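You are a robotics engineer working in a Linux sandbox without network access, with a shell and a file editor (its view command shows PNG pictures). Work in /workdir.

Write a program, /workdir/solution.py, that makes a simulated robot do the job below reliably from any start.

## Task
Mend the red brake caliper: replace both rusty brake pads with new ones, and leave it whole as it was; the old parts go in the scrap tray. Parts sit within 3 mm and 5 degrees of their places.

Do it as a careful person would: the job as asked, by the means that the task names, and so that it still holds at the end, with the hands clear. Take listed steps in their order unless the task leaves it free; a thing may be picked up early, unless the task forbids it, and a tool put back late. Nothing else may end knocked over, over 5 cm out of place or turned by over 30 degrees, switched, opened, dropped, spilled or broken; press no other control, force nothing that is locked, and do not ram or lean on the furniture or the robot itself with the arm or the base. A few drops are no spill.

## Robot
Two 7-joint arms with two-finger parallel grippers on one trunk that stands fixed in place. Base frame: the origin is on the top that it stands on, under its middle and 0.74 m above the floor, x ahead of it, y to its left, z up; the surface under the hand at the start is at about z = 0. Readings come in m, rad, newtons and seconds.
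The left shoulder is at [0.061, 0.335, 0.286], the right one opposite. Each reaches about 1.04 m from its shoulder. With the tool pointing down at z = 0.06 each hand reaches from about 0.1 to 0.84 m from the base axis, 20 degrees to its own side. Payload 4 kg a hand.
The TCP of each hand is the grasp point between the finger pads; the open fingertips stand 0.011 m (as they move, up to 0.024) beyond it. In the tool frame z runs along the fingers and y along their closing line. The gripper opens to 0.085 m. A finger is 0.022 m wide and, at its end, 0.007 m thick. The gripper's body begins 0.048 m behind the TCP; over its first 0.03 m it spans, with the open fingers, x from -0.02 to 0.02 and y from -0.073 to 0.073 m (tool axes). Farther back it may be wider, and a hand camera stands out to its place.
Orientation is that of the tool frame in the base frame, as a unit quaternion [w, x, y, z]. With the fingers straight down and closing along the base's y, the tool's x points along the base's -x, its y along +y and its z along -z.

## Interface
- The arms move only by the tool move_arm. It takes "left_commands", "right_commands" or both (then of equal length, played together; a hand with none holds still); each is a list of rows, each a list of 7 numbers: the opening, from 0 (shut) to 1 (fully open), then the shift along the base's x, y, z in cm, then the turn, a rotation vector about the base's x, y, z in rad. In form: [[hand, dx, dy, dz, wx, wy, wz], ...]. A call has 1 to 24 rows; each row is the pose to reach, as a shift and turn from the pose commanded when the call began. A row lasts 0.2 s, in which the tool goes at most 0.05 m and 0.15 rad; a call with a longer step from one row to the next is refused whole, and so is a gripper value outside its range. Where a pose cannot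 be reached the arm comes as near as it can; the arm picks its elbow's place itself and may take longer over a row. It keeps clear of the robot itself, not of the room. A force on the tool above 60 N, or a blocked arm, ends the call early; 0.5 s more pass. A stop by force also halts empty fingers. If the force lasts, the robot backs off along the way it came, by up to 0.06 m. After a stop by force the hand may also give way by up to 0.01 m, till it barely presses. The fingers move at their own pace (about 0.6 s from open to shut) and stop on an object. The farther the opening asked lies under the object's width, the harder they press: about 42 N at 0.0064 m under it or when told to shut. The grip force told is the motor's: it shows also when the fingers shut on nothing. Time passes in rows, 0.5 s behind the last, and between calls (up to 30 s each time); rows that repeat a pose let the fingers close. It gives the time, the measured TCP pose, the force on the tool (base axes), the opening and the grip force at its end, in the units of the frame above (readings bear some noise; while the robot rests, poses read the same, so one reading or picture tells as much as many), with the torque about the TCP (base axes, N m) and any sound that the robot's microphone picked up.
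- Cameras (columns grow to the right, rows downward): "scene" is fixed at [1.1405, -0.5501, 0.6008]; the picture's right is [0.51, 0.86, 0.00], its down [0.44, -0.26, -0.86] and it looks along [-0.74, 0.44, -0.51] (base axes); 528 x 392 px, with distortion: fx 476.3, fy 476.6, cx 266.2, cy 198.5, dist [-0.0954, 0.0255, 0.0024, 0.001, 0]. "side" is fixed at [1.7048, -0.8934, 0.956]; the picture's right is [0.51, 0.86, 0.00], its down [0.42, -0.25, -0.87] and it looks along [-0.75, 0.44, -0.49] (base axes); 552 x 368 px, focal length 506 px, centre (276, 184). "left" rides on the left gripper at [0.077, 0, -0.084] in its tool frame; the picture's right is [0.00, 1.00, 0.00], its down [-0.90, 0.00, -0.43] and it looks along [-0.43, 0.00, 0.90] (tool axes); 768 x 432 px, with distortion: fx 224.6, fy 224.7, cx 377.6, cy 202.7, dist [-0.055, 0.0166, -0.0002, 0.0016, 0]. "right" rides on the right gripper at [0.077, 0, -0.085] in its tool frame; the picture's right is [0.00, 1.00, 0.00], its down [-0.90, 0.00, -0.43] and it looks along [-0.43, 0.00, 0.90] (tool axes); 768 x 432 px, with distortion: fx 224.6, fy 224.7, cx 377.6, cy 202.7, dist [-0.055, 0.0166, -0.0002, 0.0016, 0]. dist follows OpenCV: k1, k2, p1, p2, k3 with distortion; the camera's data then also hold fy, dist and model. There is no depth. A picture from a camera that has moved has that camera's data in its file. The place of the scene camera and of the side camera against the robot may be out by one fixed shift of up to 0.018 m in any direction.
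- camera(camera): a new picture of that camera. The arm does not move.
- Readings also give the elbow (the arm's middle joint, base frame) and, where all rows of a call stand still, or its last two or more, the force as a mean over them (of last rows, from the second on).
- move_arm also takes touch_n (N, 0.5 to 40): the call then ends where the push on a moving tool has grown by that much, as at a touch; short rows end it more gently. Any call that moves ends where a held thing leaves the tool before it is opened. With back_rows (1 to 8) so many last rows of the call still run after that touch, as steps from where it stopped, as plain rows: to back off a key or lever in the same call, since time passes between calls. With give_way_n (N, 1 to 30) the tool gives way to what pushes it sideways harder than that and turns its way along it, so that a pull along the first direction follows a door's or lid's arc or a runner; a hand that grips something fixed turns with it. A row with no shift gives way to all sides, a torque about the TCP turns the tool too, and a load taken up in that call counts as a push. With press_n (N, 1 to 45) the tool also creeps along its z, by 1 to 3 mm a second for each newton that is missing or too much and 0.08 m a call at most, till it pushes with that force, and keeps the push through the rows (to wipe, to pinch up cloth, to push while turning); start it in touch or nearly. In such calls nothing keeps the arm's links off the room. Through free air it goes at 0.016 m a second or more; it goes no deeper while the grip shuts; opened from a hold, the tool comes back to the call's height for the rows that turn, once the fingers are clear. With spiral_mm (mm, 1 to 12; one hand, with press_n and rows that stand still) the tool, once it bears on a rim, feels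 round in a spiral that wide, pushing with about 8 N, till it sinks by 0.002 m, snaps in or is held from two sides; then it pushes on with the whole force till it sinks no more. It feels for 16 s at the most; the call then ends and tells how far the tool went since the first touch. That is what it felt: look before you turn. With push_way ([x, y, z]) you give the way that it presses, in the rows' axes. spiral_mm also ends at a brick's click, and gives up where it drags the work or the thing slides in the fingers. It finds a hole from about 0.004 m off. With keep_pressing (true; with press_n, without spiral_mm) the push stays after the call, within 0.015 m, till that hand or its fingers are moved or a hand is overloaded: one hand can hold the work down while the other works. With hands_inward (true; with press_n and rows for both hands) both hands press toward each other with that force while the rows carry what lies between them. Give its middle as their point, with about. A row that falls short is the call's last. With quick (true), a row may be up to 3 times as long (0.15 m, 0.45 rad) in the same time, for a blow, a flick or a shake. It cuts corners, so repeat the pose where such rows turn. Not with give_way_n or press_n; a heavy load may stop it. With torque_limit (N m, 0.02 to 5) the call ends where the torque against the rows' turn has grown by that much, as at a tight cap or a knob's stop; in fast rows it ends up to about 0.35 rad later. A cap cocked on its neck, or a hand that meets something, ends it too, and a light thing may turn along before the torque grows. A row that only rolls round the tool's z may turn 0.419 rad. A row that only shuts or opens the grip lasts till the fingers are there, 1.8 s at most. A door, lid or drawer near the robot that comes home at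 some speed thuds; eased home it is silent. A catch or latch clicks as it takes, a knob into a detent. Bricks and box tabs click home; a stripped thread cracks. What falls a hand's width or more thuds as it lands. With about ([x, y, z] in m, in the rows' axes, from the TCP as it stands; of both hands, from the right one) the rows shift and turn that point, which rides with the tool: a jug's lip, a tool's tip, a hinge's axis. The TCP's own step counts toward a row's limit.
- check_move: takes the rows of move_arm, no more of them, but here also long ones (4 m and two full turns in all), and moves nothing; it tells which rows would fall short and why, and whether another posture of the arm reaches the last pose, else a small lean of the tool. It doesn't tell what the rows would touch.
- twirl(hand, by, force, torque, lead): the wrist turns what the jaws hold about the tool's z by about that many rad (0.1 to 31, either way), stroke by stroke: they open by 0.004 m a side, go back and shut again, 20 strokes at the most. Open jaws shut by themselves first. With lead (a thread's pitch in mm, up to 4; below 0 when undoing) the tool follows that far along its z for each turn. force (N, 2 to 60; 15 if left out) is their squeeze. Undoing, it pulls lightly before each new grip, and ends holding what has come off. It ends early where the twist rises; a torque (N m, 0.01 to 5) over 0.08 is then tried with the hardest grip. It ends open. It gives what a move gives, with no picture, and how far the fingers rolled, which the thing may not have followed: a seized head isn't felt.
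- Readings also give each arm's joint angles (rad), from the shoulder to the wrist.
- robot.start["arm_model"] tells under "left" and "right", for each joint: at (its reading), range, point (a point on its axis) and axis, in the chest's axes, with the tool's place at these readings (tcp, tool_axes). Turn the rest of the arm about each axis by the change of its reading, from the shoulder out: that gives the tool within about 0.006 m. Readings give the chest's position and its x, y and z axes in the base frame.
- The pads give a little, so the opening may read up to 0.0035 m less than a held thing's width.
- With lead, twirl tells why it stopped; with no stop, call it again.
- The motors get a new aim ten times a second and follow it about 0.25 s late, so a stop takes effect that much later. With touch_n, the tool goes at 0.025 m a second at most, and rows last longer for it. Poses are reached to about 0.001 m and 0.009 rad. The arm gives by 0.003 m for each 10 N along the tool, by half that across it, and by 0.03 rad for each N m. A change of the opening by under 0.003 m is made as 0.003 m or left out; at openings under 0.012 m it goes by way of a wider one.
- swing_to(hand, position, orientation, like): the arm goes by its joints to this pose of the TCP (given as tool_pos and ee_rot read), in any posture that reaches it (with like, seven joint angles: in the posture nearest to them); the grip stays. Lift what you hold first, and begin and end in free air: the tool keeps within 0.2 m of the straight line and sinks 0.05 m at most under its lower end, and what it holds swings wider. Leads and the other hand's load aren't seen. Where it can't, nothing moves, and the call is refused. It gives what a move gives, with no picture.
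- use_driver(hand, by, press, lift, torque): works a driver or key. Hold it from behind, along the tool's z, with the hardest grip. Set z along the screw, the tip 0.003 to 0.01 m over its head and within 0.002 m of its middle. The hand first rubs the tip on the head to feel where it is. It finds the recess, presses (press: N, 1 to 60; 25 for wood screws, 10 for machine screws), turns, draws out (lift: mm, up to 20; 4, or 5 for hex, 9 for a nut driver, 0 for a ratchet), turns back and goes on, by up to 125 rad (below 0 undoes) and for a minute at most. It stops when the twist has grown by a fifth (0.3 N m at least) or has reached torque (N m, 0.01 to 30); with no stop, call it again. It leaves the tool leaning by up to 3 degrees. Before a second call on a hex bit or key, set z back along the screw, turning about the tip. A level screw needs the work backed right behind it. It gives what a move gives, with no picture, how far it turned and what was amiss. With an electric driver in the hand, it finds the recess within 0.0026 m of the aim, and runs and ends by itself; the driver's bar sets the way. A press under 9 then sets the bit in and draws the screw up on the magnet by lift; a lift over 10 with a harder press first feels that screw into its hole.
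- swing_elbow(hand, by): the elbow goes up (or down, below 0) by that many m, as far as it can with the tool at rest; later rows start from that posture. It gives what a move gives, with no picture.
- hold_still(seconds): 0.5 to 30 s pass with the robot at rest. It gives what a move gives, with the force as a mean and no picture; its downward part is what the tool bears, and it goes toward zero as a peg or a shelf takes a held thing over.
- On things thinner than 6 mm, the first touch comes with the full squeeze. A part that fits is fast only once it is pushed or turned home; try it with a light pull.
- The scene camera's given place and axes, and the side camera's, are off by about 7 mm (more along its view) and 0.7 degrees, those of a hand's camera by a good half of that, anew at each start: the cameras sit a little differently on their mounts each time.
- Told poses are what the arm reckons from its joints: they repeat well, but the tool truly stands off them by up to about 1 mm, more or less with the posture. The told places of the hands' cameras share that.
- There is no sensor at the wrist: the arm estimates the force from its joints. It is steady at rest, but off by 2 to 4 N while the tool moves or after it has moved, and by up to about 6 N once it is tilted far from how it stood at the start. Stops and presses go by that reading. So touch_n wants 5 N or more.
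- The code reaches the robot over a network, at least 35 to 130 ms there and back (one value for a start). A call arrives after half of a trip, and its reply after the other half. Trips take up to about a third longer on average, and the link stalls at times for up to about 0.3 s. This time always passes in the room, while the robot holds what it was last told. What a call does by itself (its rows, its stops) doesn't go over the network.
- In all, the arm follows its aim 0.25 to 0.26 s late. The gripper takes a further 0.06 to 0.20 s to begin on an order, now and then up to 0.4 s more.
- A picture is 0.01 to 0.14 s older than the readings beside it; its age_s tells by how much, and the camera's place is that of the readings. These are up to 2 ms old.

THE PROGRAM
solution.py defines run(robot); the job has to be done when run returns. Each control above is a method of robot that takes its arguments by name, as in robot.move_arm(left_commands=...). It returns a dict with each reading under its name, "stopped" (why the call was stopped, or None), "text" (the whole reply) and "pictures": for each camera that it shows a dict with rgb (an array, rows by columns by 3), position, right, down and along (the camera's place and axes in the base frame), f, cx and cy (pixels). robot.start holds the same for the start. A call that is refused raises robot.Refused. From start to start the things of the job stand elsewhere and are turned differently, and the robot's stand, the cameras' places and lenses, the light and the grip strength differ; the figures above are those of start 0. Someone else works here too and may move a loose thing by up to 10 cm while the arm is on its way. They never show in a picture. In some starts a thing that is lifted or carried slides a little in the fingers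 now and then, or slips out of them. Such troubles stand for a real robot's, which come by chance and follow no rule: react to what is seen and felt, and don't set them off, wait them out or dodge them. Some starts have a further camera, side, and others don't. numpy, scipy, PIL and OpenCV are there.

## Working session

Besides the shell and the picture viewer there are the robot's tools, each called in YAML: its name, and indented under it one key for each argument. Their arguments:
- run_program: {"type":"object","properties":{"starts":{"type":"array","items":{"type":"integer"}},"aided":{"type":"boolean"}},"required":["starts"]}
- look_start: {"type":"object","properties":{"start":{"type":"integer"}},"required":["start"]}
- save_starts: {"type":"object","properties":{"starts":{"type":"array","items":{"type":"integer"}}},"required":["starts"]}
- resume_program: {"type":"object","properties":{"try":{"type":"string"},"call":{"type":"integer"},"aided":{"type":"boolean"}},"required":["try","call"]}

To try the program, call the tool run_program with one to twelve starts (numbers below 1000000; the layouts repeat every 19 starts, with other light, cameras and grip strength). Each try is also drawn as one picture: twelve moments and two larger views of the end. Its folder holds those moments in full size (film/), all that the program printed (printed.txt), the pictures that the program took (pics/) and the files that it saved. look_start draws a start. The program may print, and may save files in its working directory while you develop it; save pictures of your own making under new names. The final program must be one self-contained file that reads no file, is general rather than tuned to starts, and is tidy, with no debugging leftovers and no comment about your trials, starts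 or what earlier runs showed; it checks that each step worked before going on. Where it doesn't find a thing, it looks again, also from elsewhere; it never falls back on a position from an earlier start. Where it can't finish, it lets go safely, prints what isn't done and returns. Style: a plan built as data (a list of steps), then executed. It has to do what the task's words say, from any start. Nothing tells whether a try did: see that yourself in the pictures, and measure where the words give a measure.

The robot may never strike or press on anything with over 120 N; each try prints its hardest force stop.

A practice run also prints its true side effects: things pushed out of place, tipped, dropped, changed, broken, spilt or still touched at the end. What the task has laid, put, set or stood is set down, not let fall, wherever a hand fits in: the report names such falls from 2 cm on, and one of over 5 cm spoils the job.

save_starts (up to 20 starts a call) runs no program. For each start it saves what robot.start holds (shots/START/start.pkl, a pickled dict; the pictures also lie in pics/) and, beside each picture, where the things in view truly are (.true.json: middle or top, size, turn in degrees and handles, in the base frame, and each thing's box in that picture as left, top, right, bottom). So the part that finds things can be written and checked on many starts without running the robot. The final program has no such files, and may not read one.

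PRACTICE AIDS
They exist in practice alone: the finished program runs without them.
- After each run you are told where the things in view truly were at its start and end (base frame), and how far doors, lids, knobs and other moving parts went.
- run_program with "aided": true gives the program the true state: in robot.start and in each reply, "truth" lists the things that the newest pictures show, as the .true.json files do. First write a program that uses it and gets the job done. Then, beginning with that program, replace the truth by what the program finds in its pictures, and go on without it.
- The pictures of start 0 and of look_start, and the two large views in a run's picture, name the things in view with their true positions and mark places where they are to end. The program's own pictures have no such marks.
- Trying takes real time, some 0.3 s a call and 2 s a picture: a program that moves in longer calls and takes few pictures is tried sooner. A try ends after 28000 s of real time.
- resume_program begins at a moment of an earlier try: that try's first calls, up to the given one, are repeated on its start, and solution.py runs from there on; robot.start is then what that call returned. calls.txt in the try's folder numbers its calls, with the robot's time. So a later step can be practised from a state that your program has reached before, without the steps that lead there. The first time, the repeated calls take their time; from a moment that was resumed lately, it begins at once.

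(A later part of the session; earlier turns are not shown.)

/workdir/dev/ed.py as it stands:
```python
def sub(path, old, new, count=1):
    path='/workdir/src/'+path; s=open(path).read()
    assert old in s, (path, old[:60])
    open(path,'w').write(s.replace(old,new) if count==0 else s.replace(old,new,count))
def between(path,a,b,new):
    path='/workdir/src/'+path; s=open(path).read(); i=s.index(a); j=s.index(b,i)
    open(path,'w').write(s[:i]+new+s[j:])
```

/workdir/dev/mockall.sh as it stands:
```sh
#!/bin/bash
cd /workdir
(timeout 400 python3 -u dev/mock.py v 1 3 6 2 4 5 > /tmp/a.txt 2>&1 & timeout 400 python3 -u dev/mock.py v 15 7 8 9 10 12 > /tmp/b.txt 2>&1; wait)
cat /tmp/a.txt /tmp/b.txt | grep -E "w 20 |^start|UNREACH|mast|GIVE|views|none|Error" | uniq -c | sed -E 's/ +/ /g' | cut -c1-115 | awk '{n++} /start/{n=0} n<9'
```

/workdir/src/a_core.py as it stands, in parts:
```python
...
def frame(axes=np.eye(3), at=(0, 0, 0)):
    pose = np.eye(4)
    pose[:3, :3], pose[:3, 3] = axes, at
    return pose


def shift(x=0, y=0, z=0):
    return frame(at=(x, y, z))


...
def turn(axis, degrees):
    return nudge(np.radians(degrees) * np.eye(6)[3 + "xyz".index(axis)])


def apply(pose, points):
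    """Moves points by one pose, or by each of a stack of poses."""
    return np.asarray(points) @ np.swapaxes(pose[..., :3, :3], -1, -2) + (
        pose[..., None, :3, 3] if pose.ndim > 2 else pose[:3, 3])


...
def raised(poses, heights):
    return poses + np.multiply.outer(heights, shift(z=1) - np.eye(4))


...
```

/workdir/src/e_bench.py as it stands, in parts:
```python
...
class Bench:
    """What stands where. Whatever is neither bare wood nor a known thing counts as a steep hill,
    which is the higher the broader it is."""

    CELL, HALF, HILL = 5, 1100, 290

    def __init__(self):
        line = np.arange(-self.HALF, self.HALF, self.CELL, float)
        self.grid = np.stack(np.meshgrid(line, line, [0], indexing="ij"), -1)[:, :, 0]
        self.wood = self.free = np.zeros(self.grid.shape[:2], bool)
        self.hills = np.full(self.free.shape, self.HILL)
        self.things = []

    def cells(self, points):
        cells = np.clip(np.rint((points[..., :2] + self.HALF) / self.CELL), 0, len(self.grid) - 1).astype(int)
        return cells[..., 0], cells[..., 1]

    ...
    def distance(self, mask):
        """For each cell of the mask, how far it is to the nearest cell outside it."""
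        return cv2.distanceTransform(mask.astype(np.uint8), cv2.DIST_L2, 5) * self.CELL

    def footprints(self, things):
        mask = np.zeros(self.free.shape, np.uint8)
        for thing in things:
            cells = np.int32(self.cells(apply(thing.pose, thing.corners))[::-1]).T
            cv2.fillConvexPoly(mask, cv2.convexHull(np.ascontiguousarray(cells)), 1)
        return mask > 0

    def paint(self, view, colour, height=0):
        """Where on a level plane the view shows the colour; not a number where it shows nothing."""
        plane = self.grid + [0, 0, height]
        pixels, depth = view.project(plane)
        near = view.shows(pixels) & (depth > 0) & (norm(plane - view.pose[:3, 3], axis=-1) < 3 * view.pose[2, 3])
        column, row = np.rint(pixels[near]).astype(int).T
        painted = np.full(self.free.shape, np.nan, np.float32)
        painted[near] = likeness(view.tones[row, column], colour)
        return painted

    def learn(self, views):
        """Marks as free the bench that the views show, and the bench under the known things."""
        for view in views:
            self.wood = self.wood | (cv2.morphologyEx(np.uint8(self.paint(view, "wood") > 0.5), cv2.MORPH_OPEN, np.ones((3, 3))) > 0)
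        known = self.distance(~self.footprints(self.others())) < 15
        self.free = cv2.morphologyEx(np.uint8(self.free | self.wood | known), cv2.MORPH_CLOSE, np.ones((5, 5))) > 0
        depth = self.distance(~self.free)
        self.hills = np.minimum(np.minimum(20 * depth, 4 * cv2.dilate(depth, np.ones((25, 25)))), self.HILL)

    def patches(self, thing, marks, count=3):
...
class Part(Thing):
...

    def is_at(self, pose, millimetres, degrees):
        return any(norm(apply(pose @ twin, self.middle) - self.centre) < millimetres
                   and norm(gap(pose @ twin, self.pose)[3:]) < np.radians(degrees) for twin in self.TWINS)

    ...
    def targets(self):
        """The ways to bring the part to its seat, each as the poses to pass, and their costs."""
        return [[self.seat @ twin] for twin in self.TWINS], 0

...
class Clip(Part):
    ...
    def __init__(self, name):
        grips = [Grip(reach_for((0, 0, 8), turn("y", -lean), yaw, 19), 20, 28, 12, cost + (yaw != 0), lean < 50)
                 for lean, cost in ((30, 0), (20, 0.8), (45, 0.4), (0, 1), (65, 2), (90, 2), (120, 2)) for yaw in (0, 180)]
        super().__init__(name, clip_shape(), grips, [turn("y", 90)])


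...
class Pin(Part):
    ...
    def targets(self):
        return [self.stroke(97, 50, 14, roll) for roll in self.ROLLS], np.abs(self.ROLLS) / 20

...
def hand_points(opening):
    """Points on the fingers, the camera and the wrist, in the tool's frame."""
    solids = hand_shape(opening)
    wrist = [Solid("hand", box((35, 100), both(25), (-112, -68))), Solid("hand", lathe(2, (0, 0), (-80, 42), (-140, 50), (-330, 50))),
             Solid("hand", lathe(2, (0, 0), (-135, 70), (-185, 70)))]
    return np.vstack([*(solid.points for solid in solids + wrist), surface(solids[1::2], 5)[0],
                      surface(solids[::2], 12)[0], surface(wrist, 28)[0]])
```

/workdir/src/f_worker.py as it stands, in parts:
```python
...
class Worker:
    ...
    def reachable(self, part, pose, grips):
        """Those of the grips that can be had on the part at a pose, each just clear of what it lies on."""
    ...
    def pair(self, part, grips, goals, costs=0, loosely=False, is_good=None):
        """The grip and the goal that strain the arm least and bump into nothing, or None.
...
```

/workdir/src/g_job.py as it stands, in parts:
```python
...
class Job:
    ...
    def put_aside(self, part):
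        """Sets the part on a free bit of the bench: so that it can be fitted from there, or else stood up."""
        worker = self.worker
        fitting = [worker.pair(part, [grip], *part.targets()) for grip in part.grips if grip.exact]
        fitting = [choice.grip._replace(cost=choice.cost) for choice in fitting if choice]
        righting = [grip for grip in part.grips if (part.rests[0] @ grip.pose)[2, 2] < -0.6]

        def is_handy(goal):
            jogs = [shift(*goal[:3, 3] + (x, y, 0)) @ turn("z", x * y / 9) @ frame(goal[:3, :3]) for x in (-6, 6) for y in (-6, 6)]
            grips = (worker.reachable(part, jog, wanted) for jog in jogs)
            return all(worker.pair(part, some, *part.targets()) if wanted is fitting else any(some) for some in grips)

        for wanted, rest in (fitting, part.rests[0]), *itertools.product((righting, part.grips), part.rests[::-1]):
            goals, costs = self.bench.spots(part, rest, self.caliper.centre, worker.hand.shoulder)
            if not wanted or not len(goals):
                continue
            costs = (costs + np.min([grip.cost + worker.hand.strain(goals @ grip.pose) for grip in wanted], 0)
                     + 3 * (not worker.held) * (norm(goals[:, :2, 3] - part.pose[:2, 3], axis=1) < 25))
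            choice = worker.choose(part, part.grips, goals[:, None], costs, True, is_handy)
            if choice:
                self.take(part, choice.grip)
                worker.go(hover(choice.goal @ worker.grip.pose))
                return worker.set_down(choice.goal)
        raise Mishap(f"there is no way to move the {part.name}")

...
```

View /tmp/m.png

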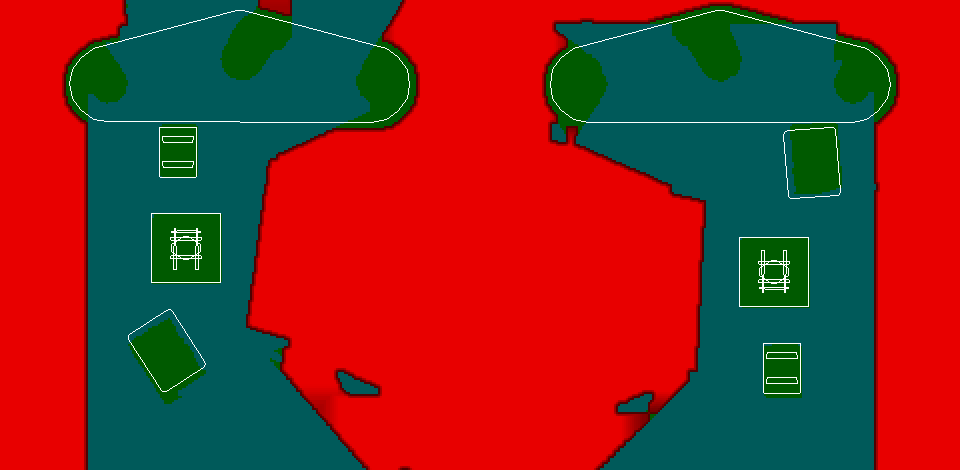

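```bash
cd /workdir && cat > /tmp/p1.py <<'EOF'
exec(open('/workdir/dev/ed.py').read())
sub('e_bench.py','''        depth = self.distance(~self.free)
        self.hills = np.minimum(np.minimum(20 * depth, 4 * cv2.dilate(depth, np.ones((25, 25)))), self.HILL)
''','''        gaps = self.distance(~self.free & self.cover([self.grid[self.wood]]))
        walls = np.minimum(20 * gaps, 4 * cv2.dilate(gaps, np.ones((25, 25))))
        self.hills = np.minimum(np.maximum(walls, 2.5 * self.distance(~self.free)), self.HILL)
''')
between('e_bench.py','    def footprints(self','    def paint(','''    def cover(self, groups):
        """The cells within the convex outlines of groups of points."""
        mask = np.zeros(self.free.shape, np.uint8)
        for points in filter(len, groups):
            cv2.fillConvexPoly(mask, cv2.convexHull(np.ascontiguousarray(np.int32(self.cells(points)[::-1]).T)), 1)
        return mask > 0

    def footprints(self, things):
        return self.cover(apply(thing.pose, thing.corners) for thing in things)

''')
between('e_bench.py','    """What stands where.','    CELL, HALF','''    """What stands where.

    Whatever is neither bare wood nor a known thing counts as a hill. Amid the wood it has upright
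    sides, and is the higher the broader it is.
    """

''')
sub('e_bench.py','yaw, 19), 20, 28, 12,','yaw, 19), 20, 27, 12,')
EOF
python3 /tmp/p1.py; dev/mockall.sh
```

```text
 1 grip [-9.5 0. 24.5] w 20 c 0.6 z [ 0. -0.5 -0.9] goal [ 500. -420. 3.] z [ 0.7 0.4 -0.5] strain 0.0 1.6s
 1 none
 1 grip [-20.5 0. 24.5] w 20 c 0.1 z [ 0.7 0.4 -0.5] goal [165. -29. 106.] z [ 0. -0.5 -0.9] strain 0.3 0.1s
 1 start 1 rows 3473 cpu 17
 1 grip [ 9.5 0. 24.5] w 20 c 0.0 z [-0.5 0. -0.9] goal [ 820. -280. 3.] z [ 0.9 0. -0.5] strain 0.0 2.4s
 1 grip [21.5 -0. 24.5] w 20 c 0.0 z [ 0.9 0. -0.5] goal [ 429. -135. 106.] z [ 0.5 -0. -0.9] strain 0.2 0.0s
 1 start 3 rows 2670 cpu 11
 1 grip [ 9.5 0. 24.5] w 20 c 0.0 z [ 0.5 -0. -0.9] goal [340. 80. 3.] z [ 0.4 0.7 -0.5] strain 0.8 8.6s
 1 none
 1 grip [18.5 0. 25.9] w 20 c 2.6 z [ 0.5 0.8 -0.3] goal [571. 135. 106.] z [ 0.3 -0. -0.9] strain 0.0 0.1s
 1 start 6 rows 2800 cpu 17
 1 grip [ 9.5 0. 24.5] w 20 c 0.0 z [-0.5 0. -0.9] goal [ 760. -260. 3.] z [ 0.9 0. -0.5] strain 0.0 1.1s
 1 grip [20.5 -0. 24.5] w 20 c 0.0 z [ 0.9 0. -0.5] goal [ 429. -135. 106.] z [ 0.5 -0. -0.9] strain 0.2 0.0s
 1 start 2 rows 2750 cpu 9
 1 grip [ 9.5 0. 24.5] w 20 c 0.0 z [-0.5 0. -0.9] goal [740. 80. 3.] z [ 0.7 0.4 -0.5] strain 0.0 2.9s
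 1 UNREACHABLE [727.9 76.1 165.8] [ 0.6 1.3 0. 0. -0.1 1.6 -2.3]
 1 grip [20.5 -0. 24.5] w 20 c 0.0 z [ 0.8 0.4 -0.5] goal [ 429. -135. 106.] z [ 0.5 -0. -0.9] strain 0.2 0.0s
 1 start 4 rows 2717 cpu 10
 1 none
 1 grip [-9.5 0. 24.5] w 20 c 0.1 z [ 0.5 0. -0.9] goal [ 600. -240. 3.] z [ 0.7 0.4 -0.5] strain 0.0 0.7s
 1 grip [-20.5 -0. 24.5] w 20 c 0.4 z [ 0.7 0.4 -0.5] goal [ 429. -135. 106.] z [ 0.5 -0. -0.9] strain 0.2 0.2s
 1 start 5 rows 2769 cpu 11
 1 grip [-9.5 0. 24.5] w 20 c 0.6 z [ 0. -0.5 -0.9] goal [ 480. -480. 3.] z [ 0.4 -0.8 -0.5] strain 0.0 1.1s
 1 none
 1 mast/hill -27.749077867221217 [153.7 202. 130.1]
 1 grip [-20.5 0. 24.5] w 20 c 0.2 z [ 0.4 -0.8 -0.5] goal [165. -29. 106.] z [ 0. -0.5 -0.9] strain 0.3 0.0s
 1 mast/hill -13.150532484171265 [165. -9.6 160.5]
 1 start 15 rows 3332 cpu 16
 1 grip [ 9.5 0. 24.5] w 20 c 0.0 z [-0.5 0. -0.9] goal [620. -80. 3.] z [ 0. 0.9 -0.5] strain 0.0 2.4s
 1 grip [20.5 0. 24.5] w 20 c 0.0 z [ 0. 0.9 -0.5] goal [ 429. -135. 106.] z [ 0.5 -0. -0.9] strain 0.2 0.1s
 1 start 7 rows 2646 cpu 12
 1 grip [ 9.5 0. 24.5] w 20 c 0.0 z [ 0.5 -0. -0.9] goal [360. 60. 3.] z [ 0.4 0.7 -0.5] strain 0.6 8.8s
 1 none
 1 grip [18.5 -0. 25.9] w 20 c 2.2 z [ 0.5 0.8 -0.3] goal [571. 135. 106.] z [ 0.3 -0. -0.9] strain 0.0 0.1s
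 1 start 8 rows 2794 cpu 18
 1 grip [ 9.5 0. 24.5] w 20 c 0.0 z [ 0.5 -0. -0.9] goal [360. 80. 3.] z [ 0.4 0.7 -0.5] strain 0.7 5.9s
 1 none
 1 UNREACHABLE [796.1 150.3 238.2] [-0.3 1.2 0. 0. 0.1 1.7 1.6]
 1 grip [18.5 -0. 25.9] w 20 c 2.3 z [ 0.5 0.8 -0.3] goal [571. 135. 106.] z [ 0.3 -0. -0.9] strain 0.0 0.1s
 1 start 9 rows 2826 cpu 16
 1 grip [ 9.5 0. 24.5] w 20 c 0.0 z [-0.5 0. -0.9] goal [ 760. -280. 3.] z [ 0.9 0. -0.5] strain 0.0 3.7s
 1 grip [20.5 0. 24.5] w 20 c 0.0 z [ 0.9 0. -0.5] goal [ 429. -135. 106.] z [ 0.5 -0. -0.9] strain 0.2 0.0s
 1 start 10 rows 2673 cpu 12
 1 grip [ 9.5 0. 24.5] w 20 c 0.0 z [ 0.5 -0. -0.9] goal [800. 300. 3.] z [ 0.9 0. -0.5] strain 0.0 13.6s
 1 none
 1 grip [18.5 0. 25.9] w 20 c 0.8 z [ 0.9 -0. -0.3] goal [571. 135. 106.] z [ 0.3 -0. -0.9] strain 0.0 0.1s
 1 start 12 rows 2834 cpu 19
```

```bash
cd /workdir && cat > /tmp/p1.py <<'EOF'
exec(open('/workdir/dev/ed.py').read())
sub('e_bench.py','''    def is_at(self, pose, millimetres, degrees):
        return any(''','''    def bench_grips(self):
        """The grips as they can be had on the part when it rests on the bench in its handiest way."""
        for twin, grip in itertools.product(self.TWINS, self.grips):
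            tool = self.rests[0] @ twin @ grip.pose
            rise = max(1.5 - apply(tool, hand_points(grip.width))[:, 2].min(), 0)
            if rise < grip.rise + 1:
                yield grip._replace(pose=inv(self.rests[0] @ twin) @ raised(tool, rise))

    def is_at(self, pose, millimetres, degrees):
        return any(''')
between('g_job.py','        fitting = [worker.pair(part, [grip]','        for wanted, rest in','''        righting = list(part.bench_grips())
        fitting = [worker.pair(part, [grip], *part.targets()) for grip in righting if grip.exact]
        fitting = [choice.grip._replace(cost=choice.cost) for choice in fitting if choice]

        def is_handy(goal):
            jogs = [shift(*goal[:3, 3] + (x, y, 0)) @ turn("z", x * y / 9) @ frame(goal[:3, :3]) for x in (-6, 6) for y in (-6, 6)]
            return all(any(worker.reachable(part, jog, wanted)) for jog in jogs)

''')
EOF
python3 /tmp/p1.py; dev/mockall.sh
```

```text
 1 grip [-9.5 0. 24.5] w 20 c 0.6 z [ 0. -0.5 -0.9] goal [ 500. -540. 3.] z [ 0.4 -0.8 -0.5] strain 0.0 1.1s
 1 none
 1 grip [-20.5 -0. 24.5] w 20 c 0.2 z [ 0.4 -0.8 -0.5] goal [165. -29. 106.] z [ 0. -0.5 -0.9] strain 0.3 0.0s
 1 mast/hill -12.098338569986538 [165. -9.6 160.5]
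 1 start 1 rows 3487 cpu 18
 1 grip [ 9.5 0. 24.5] w 20 c 0.0 z [-0.5 0. -0.9] goal [ 780. -280. 3.] z [ 0.9 0. -0.5] strain 0.0 1.2s
 1 grip [21.5 0. 24.5] w 20 c 0.0 z [ 0.9 0. -0.5] goal [ 429. -135. 106.] z [ 0.5 -0. -0.9] strain 0.2 0.1s
 1 start 3 rows 2692 cpu 11
 1 grip [ 9.5 0. 24.5] w 20 c 0.0 z [ 0.5 -0. -0.9] goal [680. 300. 3.] z [ 0.9 0. -0.5] strain 0.0 2.7s
 1 none
 1 grip [18.5 0. 25.9] w 20 c 0.9 z [ 0.9 -0. -0.3] goal [571. 135. 106.] z [ 0.3 -0. -0.9] strain 0.0 0.1s
 1 start 6 rows 2847 cpu 12
 1 grip [ 9.5 0. 24.5] w 20 c 0.0 z [-0.5 0. -0.9] goal [ 760. -260. 3.] z [ 0.9 0. -0.5] strain 0.0 0.7s
 1 grip [20.5 -0. 24.5] w 20 c 0.0 z [ 0.9 0. -0.5] goal [ 429. -135. 106.] z [ 0.5 -0. -0.9] strain 0.2 0.1s
 1 start 2 rows 2750 cpu 9
 1 grip [ 9.5 0. 24.5] w 20 c 0.0 z [-0.5 0. -0.9] goal [740. 80. 3.] z [ 0.7 0.4 -0.5] strain 0.0 1.8s
 1 UNREACHABLE [727.9 76.1 165.8] [ 0.6 1.3 0. 0. -0.1 1.6 -2.3]
 1 grip [20.5 -0. 24.5] w 20 c 0.0 z [ 0.8 0.4 -0.5] goal [ 429. -135. 106.] z [ 0.5 -0. -0.9] strain 0.2 0.0s
 1 start 4 rows 2717 cpu 9
 1 none
 1 grip [ 9.5 0. 24.5] w 20 c 0.0 z [-0.5 0. -0.9] goal [ 600. -240. 3.] z [ 0.7 0.4 -0.5] strain 0.0 0.9s
 1 grip [20.5 0. 24.5] w 20 c 0.4 z [ 0.7 0.4 -0.5] goal [ 429. -135. 106.] z [ 0.5 -0. -0.9] strain 0.2 0.2s
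 1 start 5 rows 2762 cpu 11
 1 grip [-9.5 0. 24.5] w 20 c 0.6 z [ 0. -0.5 -0.9] goal [ 500. -480. 3.] z [ 0.4 -0.8 -0.5] strain 0.0 0.7s
 1 none
 1 mast/hill -27.749077867221217 [153.7 202. 130.1]
 1 grip [-20.5 0. 24.5] w 20 c 0.0 z [ 0.4 -0.7 -0.5] goal [165. -29. 106.] z [ 0. -0.5 -0.9] strain 0.3 0.0s
 1 start 15 rows 3275 cpu 16
 1 grip [ 9.5 0. 24.5] w 20 c 0.0 z [-0.5 0. -0.9] goal [620. -80. 3.] z [ 0. 0.9 -0.5] strain 0.0 1.4s
 1 grip [20.5 0. 24.5] w 20 c 0.0 z [ 0. 0.9 -0.5] goal [ 429. -135. 106.] z [ 0.5 -0. -0.9] strain 0.2 0.1s
 1 start 7 rows 2646 cpu 12
 1 grip [ 9.5 0. 24.5] w 20 c 0.0 z [ 0.5 -0. -0.9] goal [360. 60. 3.] z [ 0.4 0.7 -0.5] strain 0.6 2.6s
 1 none
 1 grip [18.5 -0. 25.9] w 20 c 2.2 z [ 0.5 0.8 -0.3] goal [571. 135. 106.] z [ 0.3 -0. -0.9] strain 0.0 0.1s
 1 start 8 rows 2794 cpu 12
 1 grip [ 9.5 0. 24.5] w 20 c 0.0 z [ 0.5 -0. -0.9] goal [360. 80. 3.] z [ 0.4 0.7 -0.5] strain 0.7 2.5s
 1 none
 1 UNREACHABLE [796.1 150.3 238.2] [-0.3 1.2 0. 0. 0.1 1.7 1.6]
 1 grip [18.5 -0. 25.9] w 20 c 2.3 z [ 0.5 0.8 -0.3] goal [571. 135. 106.] z [ 0.3 -0. -0.9] strain 0.0 0.1s
 1 start 9 rows 2826 cpu 12
 1 grip [ 9.5 0. 24.5] w 20 c 0.0 z [-0.5 0. -0.9] goal [ 720. -280. 3.] z [ 0.9 0. -0.5] strain 0.0 1.7s
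 1 grip [20.5 0. 24.5] w 20 c 0.0 z [ 0.9 0. -0.5] goal [ 429. -135. 106.] z [ 0.5 -0. -0.9] strain 0.2 0.0s
 1 start 10 rows 2636 cpu 9
 1 grip [ 9.5 0. 24.5] w 20 c 0.0 z [ 0.5 -0. -0.9] goal [680. 300. 3.] z [ 0.9 0. -0.5] strain 0.0 2.5s
 1 none
 1 grip [18.5 0. 25.9] w 20 c 0.9 z [ 0.9 -0. -0.3] goal [571. 135. 106.] z [ 0.3 -0. -0.9] strain 0.0 0.1s
 1 start 12 rows 2813 cpu 10
```

```bash
cd /workdir && ls && cat dev/build.sh && wc -l src/*.py && ls runs | tail -12
```

```text
__pycache__
dev
pics
runs
shots
solution.py
src
start0
#!/bin/bash
# usage: build.sh final | build.sh dev [UNTIL] [try step]
cd /workdir; cat src/*.py > solution.py
if [ "$1" != final ]; then cat dev/hooks.py >> solution.py; echo "UNTIL = ${2:-None}; RESUME = ('$3', ${4:-0})" >> solution.py; fi
[ -n "$3" ] && python3 -c "import pickle;print('call',pickle.load(open('$3/step$4.pkl','rb'))['calls'])"
python3 -m py_compile solution.py
   72 src/a_core.py
  182 src/b_models.py
  266 src/c_vision.py
  132 src/d_arm.py
  276 src/e_bench.py
  254 src/f_worker.py
  445 src/g_job.py
 1627 total
022_start0
023_start0
024_start1
024_start11
024_start3
024_start6
025_start1
025_start11
025_start15
025_start3
025_start6
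025_start8
```

```bash
cd /workdir && cat src/a_core.py src/b_models.py
```

```text
"""Replaces both pads of a brake caliper with one arm and its hand camera.

Lengths are millimetres and poses are 4 x 4 matrices in the robot's base frame. The caliper's own
frame stands on the bench under its middle, with x from the clip toward the heads of the pins.
"""
import itertools
from collections import namedtuple
from copy import copy
from functools import cache, cached_property

import cv2
import numpy as np
from numpy.linalg import inv, norm
from scipy.ndimage import maximum_filter1d
from scipy.spatial import ConvexHull
from scipy.spatial.transform import Rotation


class GiveUp(Exception):
    """The job cannot be carried on."""


class Mishap(Exception):
    """Something slipped, moved or was in the way; the step begins again after a fresh look."""


# ---------------------------------------------------------------------------------------- poses

def frame(axes=np.eye(3), at=(0, 0, 0)):
    pose = np.eye(4)
    pose[:3, :3], pose[:3, 3] = axes, at
    return pose


def shift(x=0, y=0, z=0):
    return frame(at=(x, y, z))


def nudge(step):
    """The pose of a shift (three numbers) and a rotation vector (three more)."""
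    return frame(cv2.Rodrigues(np.array(step[3:], float))[0], step[:3])


def turn(axis, degrees):
    return nudge(np.radians(degrees) * np.eye(6)[3 + "xyz".index(axis)])


def apply(pose, points):
    """Moves points by one pose, or by each of a stack of poses."""
    return np.asarray(points) @ np.swapaxes(pose[..., :3, :3], -1, -2) + (
        pose[..., None, :3, 3] if pose.ndim > 2 else pose[:3, 3])


def gap(start, end):
    """The shift and the rotation vector, in base axes, that lead from one pose to another."""
    return np.r_[end[:3, 3] - start[:3, 3], Rotation.from_matrix(end[:3, :3] @ start[:3, :3].T).as_rotvec()]


def raised(poses, heights):
    return poses + np.multiply.outer(heights, shift(z=1) - np.eye(4))


def blend(start, end, share):
    step = gap(start, end) * share
    return frame(nudge(step)[:3, :3] @ start[:3, :3], start[:3, 3] + step[:3])


def wrap(angle):
    return (angle + np.pi) % (2 * np.pi) - np.pi


DOWN = turn("y", 180)


# --------------------------------------------------------------------------------------- shapes

class Solid:
    """A convex piece of one colour. Only a crisp one is modelled well enough to fit its outline."""

    def __init__(self, colour, *points, crisp=True):
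        hull = ConvexHull(np.vstack(points))
        self.colour, self.crisp, self.area = colour, crisp, hull.area
        self.points = hull.points[hull.vertices]
        self.planes = np.unique(hull.equations.round(4), axis=0)
        self.facets, self.normals = hull.points[hull.simplices], hull.equations[:, :3]

    def moved(self, pose):
        return Solid(self.colour, apply(pose, self.points), crisp=self.crisp)


def box(x, y, z):
    return np.array(list(itertools.product(x, y, z)), float)


def prism(axis, ends, outline):
    return np.vstack([np.insert(np.array(outline, float), axis, end, 1) for end in ends])


def ring(centre, radius, count=16):
    angles = np.arange(count) * 2 * np.pi / count
    return np.c_[np.cos(angles), np.sin(angles)] * radius + centre


def lathe(axis, centre, *profile):
    return np.vstack([prism(axis, [height], ring(centre, radius)) for height, radius in profile])


def rounded(first, second, radius):
    """The outline of a rectangle with round corners."""
    inner = [(min(side) + radius, max(side) - radius) for side in (first, second)]
    return np.vstack([ring(corner, radius) for corner in itertools.product(*inner)])


def both(half):
    return -half, half


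SIDES = (-1, 1)
PIN_Y, PIN_Z = 27.5, 96
PIN_SLOPE = 1.73


def caliper_shape():
    arc = np.linspace(0.25, np.pi - 0.25, 16)
    flank = [(s * y, z) for s in SIDES for y, z in ((59, 69.6), (63.5, 64), (63.5, 41), (59, 34.6))]
    solids = [Solid("slate", box(both(85.9), both(85.9), (0, 6))),
              Solid("dark", box(both(26), both(45), (6, 40)), crisp=False),
              Solid("steel", prism(0, both(10), np.c_[82 * np.cos(arc), 82 * np.sin(arc) - 13]), crisp=False),
              Solid("dark", lathe(2, (0, 49), (78, 5), (97, 4)), crisp=False)]
    for s in SIDES:
        solids += [Solid("red", prism(0, both(26.3), rounded((s * 38.9, s * 62.7), (45, 78.2), 1.5))),
                   Solid("red", prism(0, (s * 26.7, s * 46.3), flank)),
                   Solid("red", lathe(0, (0, 50.6), (s * 40, 19.4), (s * 58.6, 19.4), (s * 61.6, 16.4)))]
        for t in SIDES:
            solids += [Solid("red", prism(0, (s * 26.4, s * 38.9), [*ring((t * PIN_Y, PIN_Z), 8.2), (t * 16, 69), (t * 38, 69)])),
                       Solid("steel", lathe(2, (s * 73, t * 73), (6, 6), (10, 4)), crisp=False),
                       Solid("dark", lathe(0, (t * 49, 55), (s * 44, 6), (s * 51, 6)), crisp=False)]
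    return solids


def pad_shape(colour, thickness):
    """The origin is the middle of the back's lower edge; x runs to the lining and z to the ears."""
    solids = [Solid(colour, prism(0, (0, 5), rounded(both(38), (0, 48), 3))),
              Solid("dark", box((5, thickness), both(35.5), (1, 43)))]
    for s in SIDES:
        solids += [Solid(colour, box((0, 5), (s * 8.2, s * 35.5), (45, 51))),
                   Solid(colour, prism(0, (0, 5), rounded((s * 19, s * 35.5), (45, 65), 3)))]
    return solids


def pin_shape():
    """The origin is the middle and x runs to the head. The flanks mirror the bench, so only a core shows."""
    solids = []
    for radius, profile in (3, ((-52, 1.5), (-47.5, 3), (38, 3))), (5.5, ((37.5, 5.5), (51.5, 5.5))):
        whole = lathe(0, (0, 0), *profile)
        solids += [Solid("steel", whole * (1, 0.7, 0.45) + (0, 0, 0.5 * radius)),
                   Solid("mirror", whole * (1, 0.1, 0.5) - (0, 0, 0.5 * radius), crisp=False)]
    return solids


def clip_shape():
    """The origin is the middle; the bar runs along y, with its slots downward and the tab on top."""
    solids = [Solid("gold", box(both(3), both(10), (-1, 17))),
              Solid("gold", box(both(1.15), both(36), (-8.5, -1))),
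              Solid("gold", box(both(1.15), both(24.6), (-17, -8)))]
    return solids + [Solid("gold", box(both(1.15), (s * 30.4, s * 36), (-17, -8))) for s in SIDES]


def spring_shape():
    """The origin lies under the knob, level with the feet; the short arm runs along x."""
    solids = [Solid("steel", box(both(28.5), both(7), (4.5, 6.5))),
              Solid("steel", box(both(8), both(34), (6.5, 8.5))),
              Solid("steel", box(both(7), both(7), (6, 22.5)))]
    for s in SIDES:
        solids += [Solid("steel", box(both(8), (s * 33.5, s * 35.5), (7, 14))),
                   Solid("steel", box(both(8), (s * 33.5, s * 35.5), (0, 7)), crisp=False)]
    return solids


def rack_shape():
    return [Solid("pale", prism(2, (0, 17.5), rounded(both(62.5), both(46.5), 3))),
            *(Solid("slot", box((s * 21, s * 43), both(42), (17, 17.6)), crisp=False) for s in SIDES)]


RACK_SLOTS = shift(-39.5, 0, 4), shift(24.5, 0, 4)


def body_shape(shoulders):
    """The robot's mast and the columns of its arms."""
    return [Solid("slate", lathe(2, (0, 0), (0, 55), (110, 55)), crisp=False),
            Solid("slate", lathe(2, (0, 0), (100, 25)), lathe(2, (-100, 0), (800, 25)), crisp=False),
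            *(Solid("body", lathe(2, (x, y), (0, 95), (z + 60, 95)), crisp=False) for x, y, z in shoulders)]


def tray_shape():
    """The outside of the walls mirrors the bench, so the rim is the edge to go by."""
    outer = rounded(both(85), both(65), 10)
    solids = [Solid("pale", prism(2, (0, 3), outer * 0.97), crisp=False)]
    for axis, half in enumerate((85, 65)):
        for s in SIDES:
            wall = outer[s * outer[:, axis] > half - 4]
            solids += [Solid("steel", prism(2, (29, 30), wall)), Solid("wood", prism(2, (0, 29), wall), crisp=False),
                       Solid("steel", prism(2, (0, 29), wall * 0.98), crisp=False)]
    return solids


def fingertip(opening):
    """How far the fingertips stand beyond the tool's centre point."""
    return np.interp(opening, [20, 40, 60, 71, 85], [24.3, 22.6, 19.3, 16.5, 11])


def hand_shape(opening):
    tip, solids = fingertip(opening), [Solid("hand", box(both(38), both(40), (-80, -55)), crisp=False)]
    for s in SIDES:
        y = s * opening / 2
        solids += [Solid("hand", box(both(11), (y, y + s * 7), (tip - 38, tip)), crisp=False),
                   Solid("hand", box(both(12), (y + s * 5, y + s * 12), [tip - 8]),
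                         box(both(20), (y + s * 2, y + s * 32), [tip - 40]),
                         box(both(20), (s * 10, s * 73), (-60, -48)), crisp=False)]
    return solids


def surface(solids, spacing):
    """Points spread over the outside of the solids, their normals and colours, and the area of each."""
    random, points, normals, colours = np.random.default_rng(0), [], [], []
    for solid in solids:
        a, b, c = np.moveaxis(solid.facets, 1, 0)
        areas = np.cumsum(norm(np.cross(b - a, c - a), axis=1) / 2)
        facet = np.searchsorted(areas, np.arange(spacing ** 2 / 2, areas[-1], spacing ** 2))
        spots = np.einsum("ij,ijk->ik", random.dirichlet([1, 1, 1], len(facet)), solid.facets[facet])
        above = spots + 0.3 * solid.normals[facet]
        bare = np.all([(above @ other.planes[:, :3].T + other.planes[:, 3]).max(1) > 0 for other in solids], 0)
        points.append(spots[bare])
        normals.append(solid.normals[facet][bare])
        colours += [solid.colour] * bare.sum()
    return np.float32(np.vstack(points)), np.float32(np.vstack(normals)), np.array(colours), spacing ** 2


class Thing:
    """A rigid thing and where it is believed to be; the pose is None while that is unknown."""

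    def __init__(self, name, solids, pose=None):
        self.name, self.solids, self.pose = name, solids, pose
        self.corners = np.vstack([solid.points for solid in solids])
        self.middle = (self.corners.min(0) + self.corners.max(0)) / 2
        self.radius = norm(self.corners - self.middle, axis=1).max()

    @cached_property
    def skin(self):
        return surface(self.solids, np.sqrt(sum(solid.area for solid in self.solids) / 700))

    @property
    def centre(self):
        return apply(self.pose, self.middle)
```

```bash
cd /workdir && cat src/c_vision.py
```

```text
# --------------------------------------------------------------------------------------- vision

# Redness, blueness and brightness (logarithms, against the bench's wood): middle and tolerance.
PALETTE = {
    "wood": ((0, 0, 0), (0.09, 0.14, 1.2)),
    "red": ((0.85, 0.2, -0.7), (0.5, 0.35, 1.6)),
    "blue": ((-0.7, 0.9, -0.6), (0.45, 0.45, 1.4)),
    "rust": ((0.2, 0.08, -0.75), (0.18, 0.14, 0.9)),
    "gold": ((0.05, -0.55, -0.2), (0.3, 0.36, 1.8)),
    "slate": ((-0.3, 0.4, -0.6), (0.12, 0.13, 1.0)),
    "steel": ((-0.2, 0.29, 0.15), (0.14, 0.17, 1.3)),
    "pale": ((-0.2, 0.27, 0.25), (0.12, 0.15, 0.7)),
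    "dark": ((-0.17, 0.26, -1.1), (0.16, 0.18, 1.0)),
}
UNEXPLAINED = 0.4

# How far a thing may shift along and turn about each axis in a fit.
FLAT = np.array([1, 1, 0, 0, 0, 0.02])
FREE = np.array([1, 1, 1, 0.02, 0.02, 0.02])
SLACK = np.array([0.5, 0.5, 0.5, 0.004, 0.004, 0.004])
ALONG = np.array([1, 0, 0, 0, 0, 0])


def tones(rgb):
    red, green, blue = np.moveaxis(np.log(np.maximum(rgb, 0) + 6), -1, 0)
    return np.stack([red - green, blue - green, green], -1)


def likeness(tone, colour):
    middle, tolerance = np.float32(PALETTE[colour])
    return 1 / (1 + (((tone - middle) / tolerance) ** 2).sum(-1) ** 2)


def cast(things, origin, rays):
    """For each ray, the colour of the first solid that it meets and how many ray lengths away."""
    colour, depth = np.full(len(rays), "", "U8"), np.full(len(rays), np.inf)
    for thing in things:
        start, ways = apply(inv(thing.pose), origin), rays @ thing.pose[:3, :3]
        near = np.flatnonzero(norm(np.cross(ways, thing.middle - start), axis=1) < thing.radius * norm(ways, axis=1))
        for solid in thing.solids if len(near) else ():
            slope = ways[near] @ solid.planes[:, :3].T + 1e-12
            reach = -(solid.planes[:, :3] @ start + solid.planes[:, 3]) / slope
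            enter = np.where(slope < 0, reach, -np.inf).max(1)
            hit = (0 < enter) & (enter < np.where(slope > 0, reach, np.inf).min(1)) & (enter < depth[near])
            colour[near[hit]], depth[near[hit]] = solid.colour, enter[hit]
    return colour, depth


class View:
    """One picture without its distortion, with the pose of the camera that took it."""

    def __init__(self, picture, hand=None):
        self.focal = np.array([picture["f"], picture.get("fy", picture["f"])])
        self.centre = np.array([picture["cx"], picture["cy"]])
        self.size = np.array(picture["rgb"].shape[1::-1])
        matrix = np.vstack([np.c_[np.diag(self.focal), self.centre], [0, 0, 1]])
        maps = cv2.initUndistortRectifyMap(matrix, np.array(picture.get("dist", np.zeros(5)), float), None, matrix,
                                           self.size.tolist(), cv2.CV_32F)
        self.rgb = cv2.remap(picture["rgb"], *maps, cv2.INTER_CUBIC, borderMode=cv2.BORDER_REPLICATE).astype(np.float32)
        axes = Rotation.from_matrix(np.c_[picture["right"], picture["down"], picture["along"]]).as_matrix()
        self.pose = frame(axes, 1000 * np.array(picture["position"]))
        self.fingers = [Thing("hand", hand_shape(hand.width), hand.pose)] if hand else []
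        self.tones = tones(cv2.GaussianBlur(self.rgb, (0, 0), 0.6))

    def wood(self):
        """The tone of the bench: the commonest among the warm ones."""
        tone = self.tones[::4, ::4].reshape(-1, 3)
        tone = tone[(tone[:, 0] < 0.45) & (tone[:, 1] > -0.6) & (tone[:, 2] > 4)]
        warmth = tone[:, 0] - tone[:, 1]
        wood = np.median(tone[warmth > np.percentile(warmth, 85)], 0)
        for _ in range(3):
            wood = np.median(tone[likeness(tone - wood, "wood") > 0.5], 0)
        return wood

    def project(self, points):
        """The pixels of points, and their depths."""
        local = apply(inv(self.pose), points)
        return local[..., :2] / np.maximum(local[..., 2:], 1) * self.focal + self.centre, local[..., 2]

    def shows(self, pixels, border=0):
        return np.all((pixels >= border) & (pixels <= self.size - 1 - border), -1)

    def rays(self, pixels):
        return np.c_[(pixels - self.centre) / self.focal, np.ones(len(pixels))] @ self.pose[:3, :3].T

    def cast(self, things, pixels):
        return cast([*things, *self.fingers], self.pose[:3, 3], self.rays(pixels))

    def outline(self, thing, others):
        """Points on the thing's visible borders: their places, pixels, outward normals and colours."""
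        found = []
        for solid in thing.solids:
            points = apply(thing.pose, solid.points)
            pixels, depth = self.project(points)
            if not solid.crisp or depth.min() < 20:
                continue
            first = cv2.convexHull(pixels.astype(np.float32), returnPoints=False).ravel()
            second = np.roll(first, -1)
            ways = pixels[second] - pixels[first]
            marks = np.r_[0, np.cumsum(norm(ways, axis=1))]
            spots = np.arange(1, marks[-1], max(2, marks[-1] / 150))
            edge = np.searchsorted(marks, spots) - 1
            share = ((spots - marks[edge]) / np.diff(marks)[edge])[:, None]
            found.append((points[first[edge]] * (1 - share) + points[second[edge]] * share,
                          ways[edge, ::-1] * [1, -1] / np.diff(marks)[edge, None], np.full(len(edge), solid.colour, "U8")))
        if not found:
            return (), (), (), ()
        points, normals, own = map(np.concatenate, zip(*found))
        pixels, depth = self.project(points)
        probes = pixels + np.array([-2, -0.4, 0.6, 2.5])[:, None, None] * normals
        colour, far = (a.reshape(4, -1) for a in self.cast([thing, *others], probes.reshape(-1, 2)))
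        keep = (self.shows(pixels, 8) & (colour[:2] == own).all(0) & (far[1] > depth - 12)
                & ((colour[2:] != own) & (colour[2:] != "hand") & (far[2:] > depth - 3)).all(0))
        return points[keep], pixels[keep], normals[keep], own[keep]

    def edges(self, pixels, normals, colours, reach):
        """How far along each normal the nearest edge lies that has the colour inside, and how clear it is."""
        steps = np.arange(-reach - 1, reach + 1.01, 0.5)
        line = pixels[:, None] + normals[:, None] * steps[:, None]
        profile = sum(cv2.remap(self.rgb, (line + side * normals[:, None, ::-1] * [-1, 1]).astype(np.float32), None,
                                cv2.INTER_CUBIC) for side in (-1, 0, 1)) / 3
        change = norm(profile[:, 2:] - profile[:, :-2], axis=2)
        before, here, after = change[:, :-2], change[:, 1:-1], change[:, 2:]
        tone = cv2.remap(self.tones, line.astype(np.float32), None, cv2.INTER_LINEAR)
        own = sum(likeness(tone, colour) * (colours == colour)[:, None] for colour in set(colours))
        merit = (np.minimum(here, 40) * (here >= np.maximum(before, after)) * (own[:, :-4] > own[:, 4:] - 0.1)
                 * np.exp(-1.4 * (steps[2:-2] / reach) ** 2))
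        best = np.arange(len(pixels)), merit.argmax(1)
        before, here, after = before[best], here[best], after[best]
        return (steps[2:-2][best[1]] + 0.25 * (before - after) / np.minimum(before - 2 * here + after, -1e-6),
                np.minimum(here / 25, 1) * (merit[best] > 3))


def refine(thing, views, others, pivot, spread, lens_spread=(0,) * 6, reaches=(4, 3, 2, 2)):
    """Moves the thing till its outline lies on the pictures' edges.

    It may shift along and turn about the pivot's axes by about spread; with lens_spread, the camera
    moves on its mount too. Gives the share of the outline that lies on edges, and the camera's move.
    """
    scale, total = np.r_[spread, lens_spread].astype(float), np.zeros(12)
    start, cameras, fit = thing.pose, [view.pose for view in views], 0
    for reach in reaches:
        rows = []
        for view in views:
            points, pixels, normals, colours = view.outline(thing, others)
            if len(points):
                seen, held = apply(inv(view.pose), points), apply(inv(pivot), points)
                slope = normals * view.focal / seen[:, 2:]
                slope = np.c_[slope, -(slope * seen[:, :2]).sum(1) / seen[:, 2]]
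                turned = slope @ view.pose[:3, :3].T @ pivot[:3, :3]
                rows.append(np.c_[turned, np.cross(held, turned), -slope, -np.cross(seen, slope),
                                  np.transpose(view.edges(pixels, normals, colours, reach))])
        if not rows:
            break
        rows = np.vstack(rows)
        slopes, offsets, trust, step = rows[:, :12] * scale, rows[:, 12], rows[:, 13], np.zeros(12)
        for _ in range(8):
            weights = trust / (1 + ((offsets - slopes @ step) / max(0.7, reach / 3)) ** 2) ** 2
            step = np.linalg.solve(slopes.T * weights @ slopes + np.eye(12), slopes.T * weights @ offsets - total)
        total += step
        fit = np.mean(trust * (np.abs(offsets - slopes @ step) < 1))
        thing.pose = pivot @ nudge((total * scale)[:6]) @ inv(pivot) @ start
        for view, camera in zip(views, cameras):
            view.pose = camera @ nudge((total * scale)[6:])
    return fit, nudge((total * scale)[6:])


def best_fit(thing, views, others, starts, spread, axes=np.eye(3), reaches=(6, 4, 3, 2)):
    """Refines the thing from each of the starts, leaves it at the best result and gives that one's fit."""
    results = []
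    for start in starts:
        thing.pose = start
        results.append((refine(thing, views, others, frame(axes, thing.centre), spread, reaches=reaches)[0], thing.pose))
    fit, thing.pose = max(results, key=lambda result: result[0])
    return fit


class Evidence:
    """How much better a thing at some pose explains one view than the scene without it does."""

    def __init__(self, view, thing, others, places, margin, is_free):
        self.view = view
        points, normals, colours, self.area = thing.skin
        coloured = np.isin(colours, list(PALETTE))
        self.points, self.normals = points[coloured], normals[coloured]
        self.matt = ~np.isin(colours[coloured], ("steel", "gold"))
        names, self.colours = np.unique(colours[coloured], return_inverse=True)
        pixels, depth = view.project(places)
        pad = (thing.radius + margin) * 1.4 * view.focal / np.maximum(depth, 30)[:, None]
        self.low = np.clip((pixels - pad).min(0), 0, view.size - 2).astype(int)
        high = np.clip((pixels + pad).max(0), self.low + 1, view.size).astype(int)
        self.stride = int(np.sqrt(np.prod(high - self.low) / 90000)) + 1
        grid = np.stack(np.meshgrid(*map(np.arange, self.low, high, [self.stride] * 2)), -1)
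        tone, pixels = view.tones[grid[..., 1], grid[..., 0]], grid.reshape(-1, 2)
        expected, depth = view.cast(others, pixels)
        rays, origin = view.rays(pixels), view.pose[:3, 3]
        bench = -origin[2] / np.minimum(rays[:, 2], -1e-3)
        if is_free:
            expected[(expected == "") & is_free(origin + rays * bench[:, None])] = "wood"
        expected, self.depth = expected.reshape(grid.shape[:2]), np.minimum(depth, bench).reshape(grid.shape[:2])
        explained = np.float32(np.where(np.isin(expected, list(PALETTE)) | (not is_free), UNEXPLAINED, 1))
        for colour in set(expected.ravel()) & set(PALETTE):
            near = cv2.dilate(np.uint8(expected == colour), np.ones((5, 5) if self.stride == 1 else (3, 3))) > 0
            explained[near] = np.maximum(likeness(tone[near], colour), explained[near])
        self.match = np.array([likeness(tone, name) for name in names])
        self.gain = self.match - explained
        self.surprise = self.gain[list(names).index(thing.solids[0].colour)]

    def hints(self, count):
        """Points of the known scene in front of which the thing's main colour shows unexpectedly."""
        weights = np.maximum(cv2.blur(self.surprise, (2, 2)) - 0.15, 0).ravel().astype(float) ** 2
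        if not weights.any():
            return np.zeros((0, 3))
        row, column = np.unravel_index(np.searchsorted(np.cumsum(weights) / weights.sum(), (np.arange(count) + 0.5) / count),
                                       self.depth.shape)
        rays = self.view.rays(np.c_[column, row] * self.stride + self.low)
        return self.view.pose[:3, 3] + rays * self.depth[row, column, None]

    def weigh(self, poses):
        """For each pose, in pixels: the gain, the area of the right colour, and the area in sight.

        Shiny faces count only where they look up; elsewhere they mirror the bench.
        """
        relative = (inv(self.view.pose) @ poses).astype(np.float32)
        seen = apply(relative, self.points)
        facing = -np.einsum("nij,nij->ni", seen, self.normals @ np.swapaxes(relative[:, :3, :3], 1, 2))
        depth = np.maximum(seen[..., 2], 20)
        cells = np.rint((seen[..., :2] / depth[..., None] * self.view.focal + self.view.centre - self.low) / self.stride)
        column, row = np.moveaxis(np.clip(cells, 0, np.array(self.depth.shape[::-1]) - 1).astype(int), -1, 0)
        visible = (column == cells[..., 0]) & (row == cells[..., 1]) & (depth < self.depth[row, column] + 3)
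        visible &= self.matt | (poses[:, 2, :3] @ self.normals.T > 0.3)
        area = np.maximum(facing, 0) * visible * self.area * self.view.focal.prod() / depth ** 3
        return np.stack([(area * self.gain[self.colours, row, column]).sum(1),
                         (area * self.match[self.colours, row, column]).sum(1), area.sum(1)], -1)


def search(thing, views, others, guesses, axes, spread, is_free=None):
    """Moves the thing to the pose near one of the guesses that explains the views best.

    It may shift along and turn about the axes by about spread. Gives the gain for each pixel that the
    thing covers, and the share of those that have the right colour.
    """
    guesses, random = np.array(guesses), np.random.default_rng(0)
    places = apply(guesses, thing.middle[None])[:, 0]
    evidence = [Evidence(view, thing, others, places, 3 * max(spread[:3]), is_free) for view in views]

    def weigh(poses):
        return np.vstack([sum(e.weigh(poses[k:k + 1000]) for e in evidence) for k in range(0, len(poses), 1000)])

    best = guesses[np.argsort(-weigh(guesses)[:, 0])[:24]]
    for round_ in range(12 if np.any(spread) else 0):
        tries = max(30, 160 // len(best))
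        steps = random.normal(size=(len(best), tries, 2, 3)) * np.reshape(spread, (2, 3)) * 0.78 ** round_ @ axes.T
        steps[:, 0] = 0
        turns = Rotation.from_rotvec(steps[:, :, 1].reshape(-1, 3)).as_matrix().reshape(len(best), tries, 3, 3)
        poses = np.repeat(best[:, None], tries, 1)
        poses[..., :3, :3] = turns @ poses[..., :3, :3]
        poses[..., :3, 3] += steps[:, :, 0] + (best[:, None, :3, :3] - poses[..., :3, :3]) @ thing.middle
        gains = weigh(poses.reshape(-1, 4, 4))[:, 0].reshape(len(best), tries)
        order = np.argsort(-gains.max(1))[:max(2, int(len(best) * 0.75))]
        best = poses[order, gains.argmax(1)[order]]
    thing.pose = best[0]
    gain, match, area = weigh(best[:1])[0]
    return gain / (area + 30), match / (area + 30)
```

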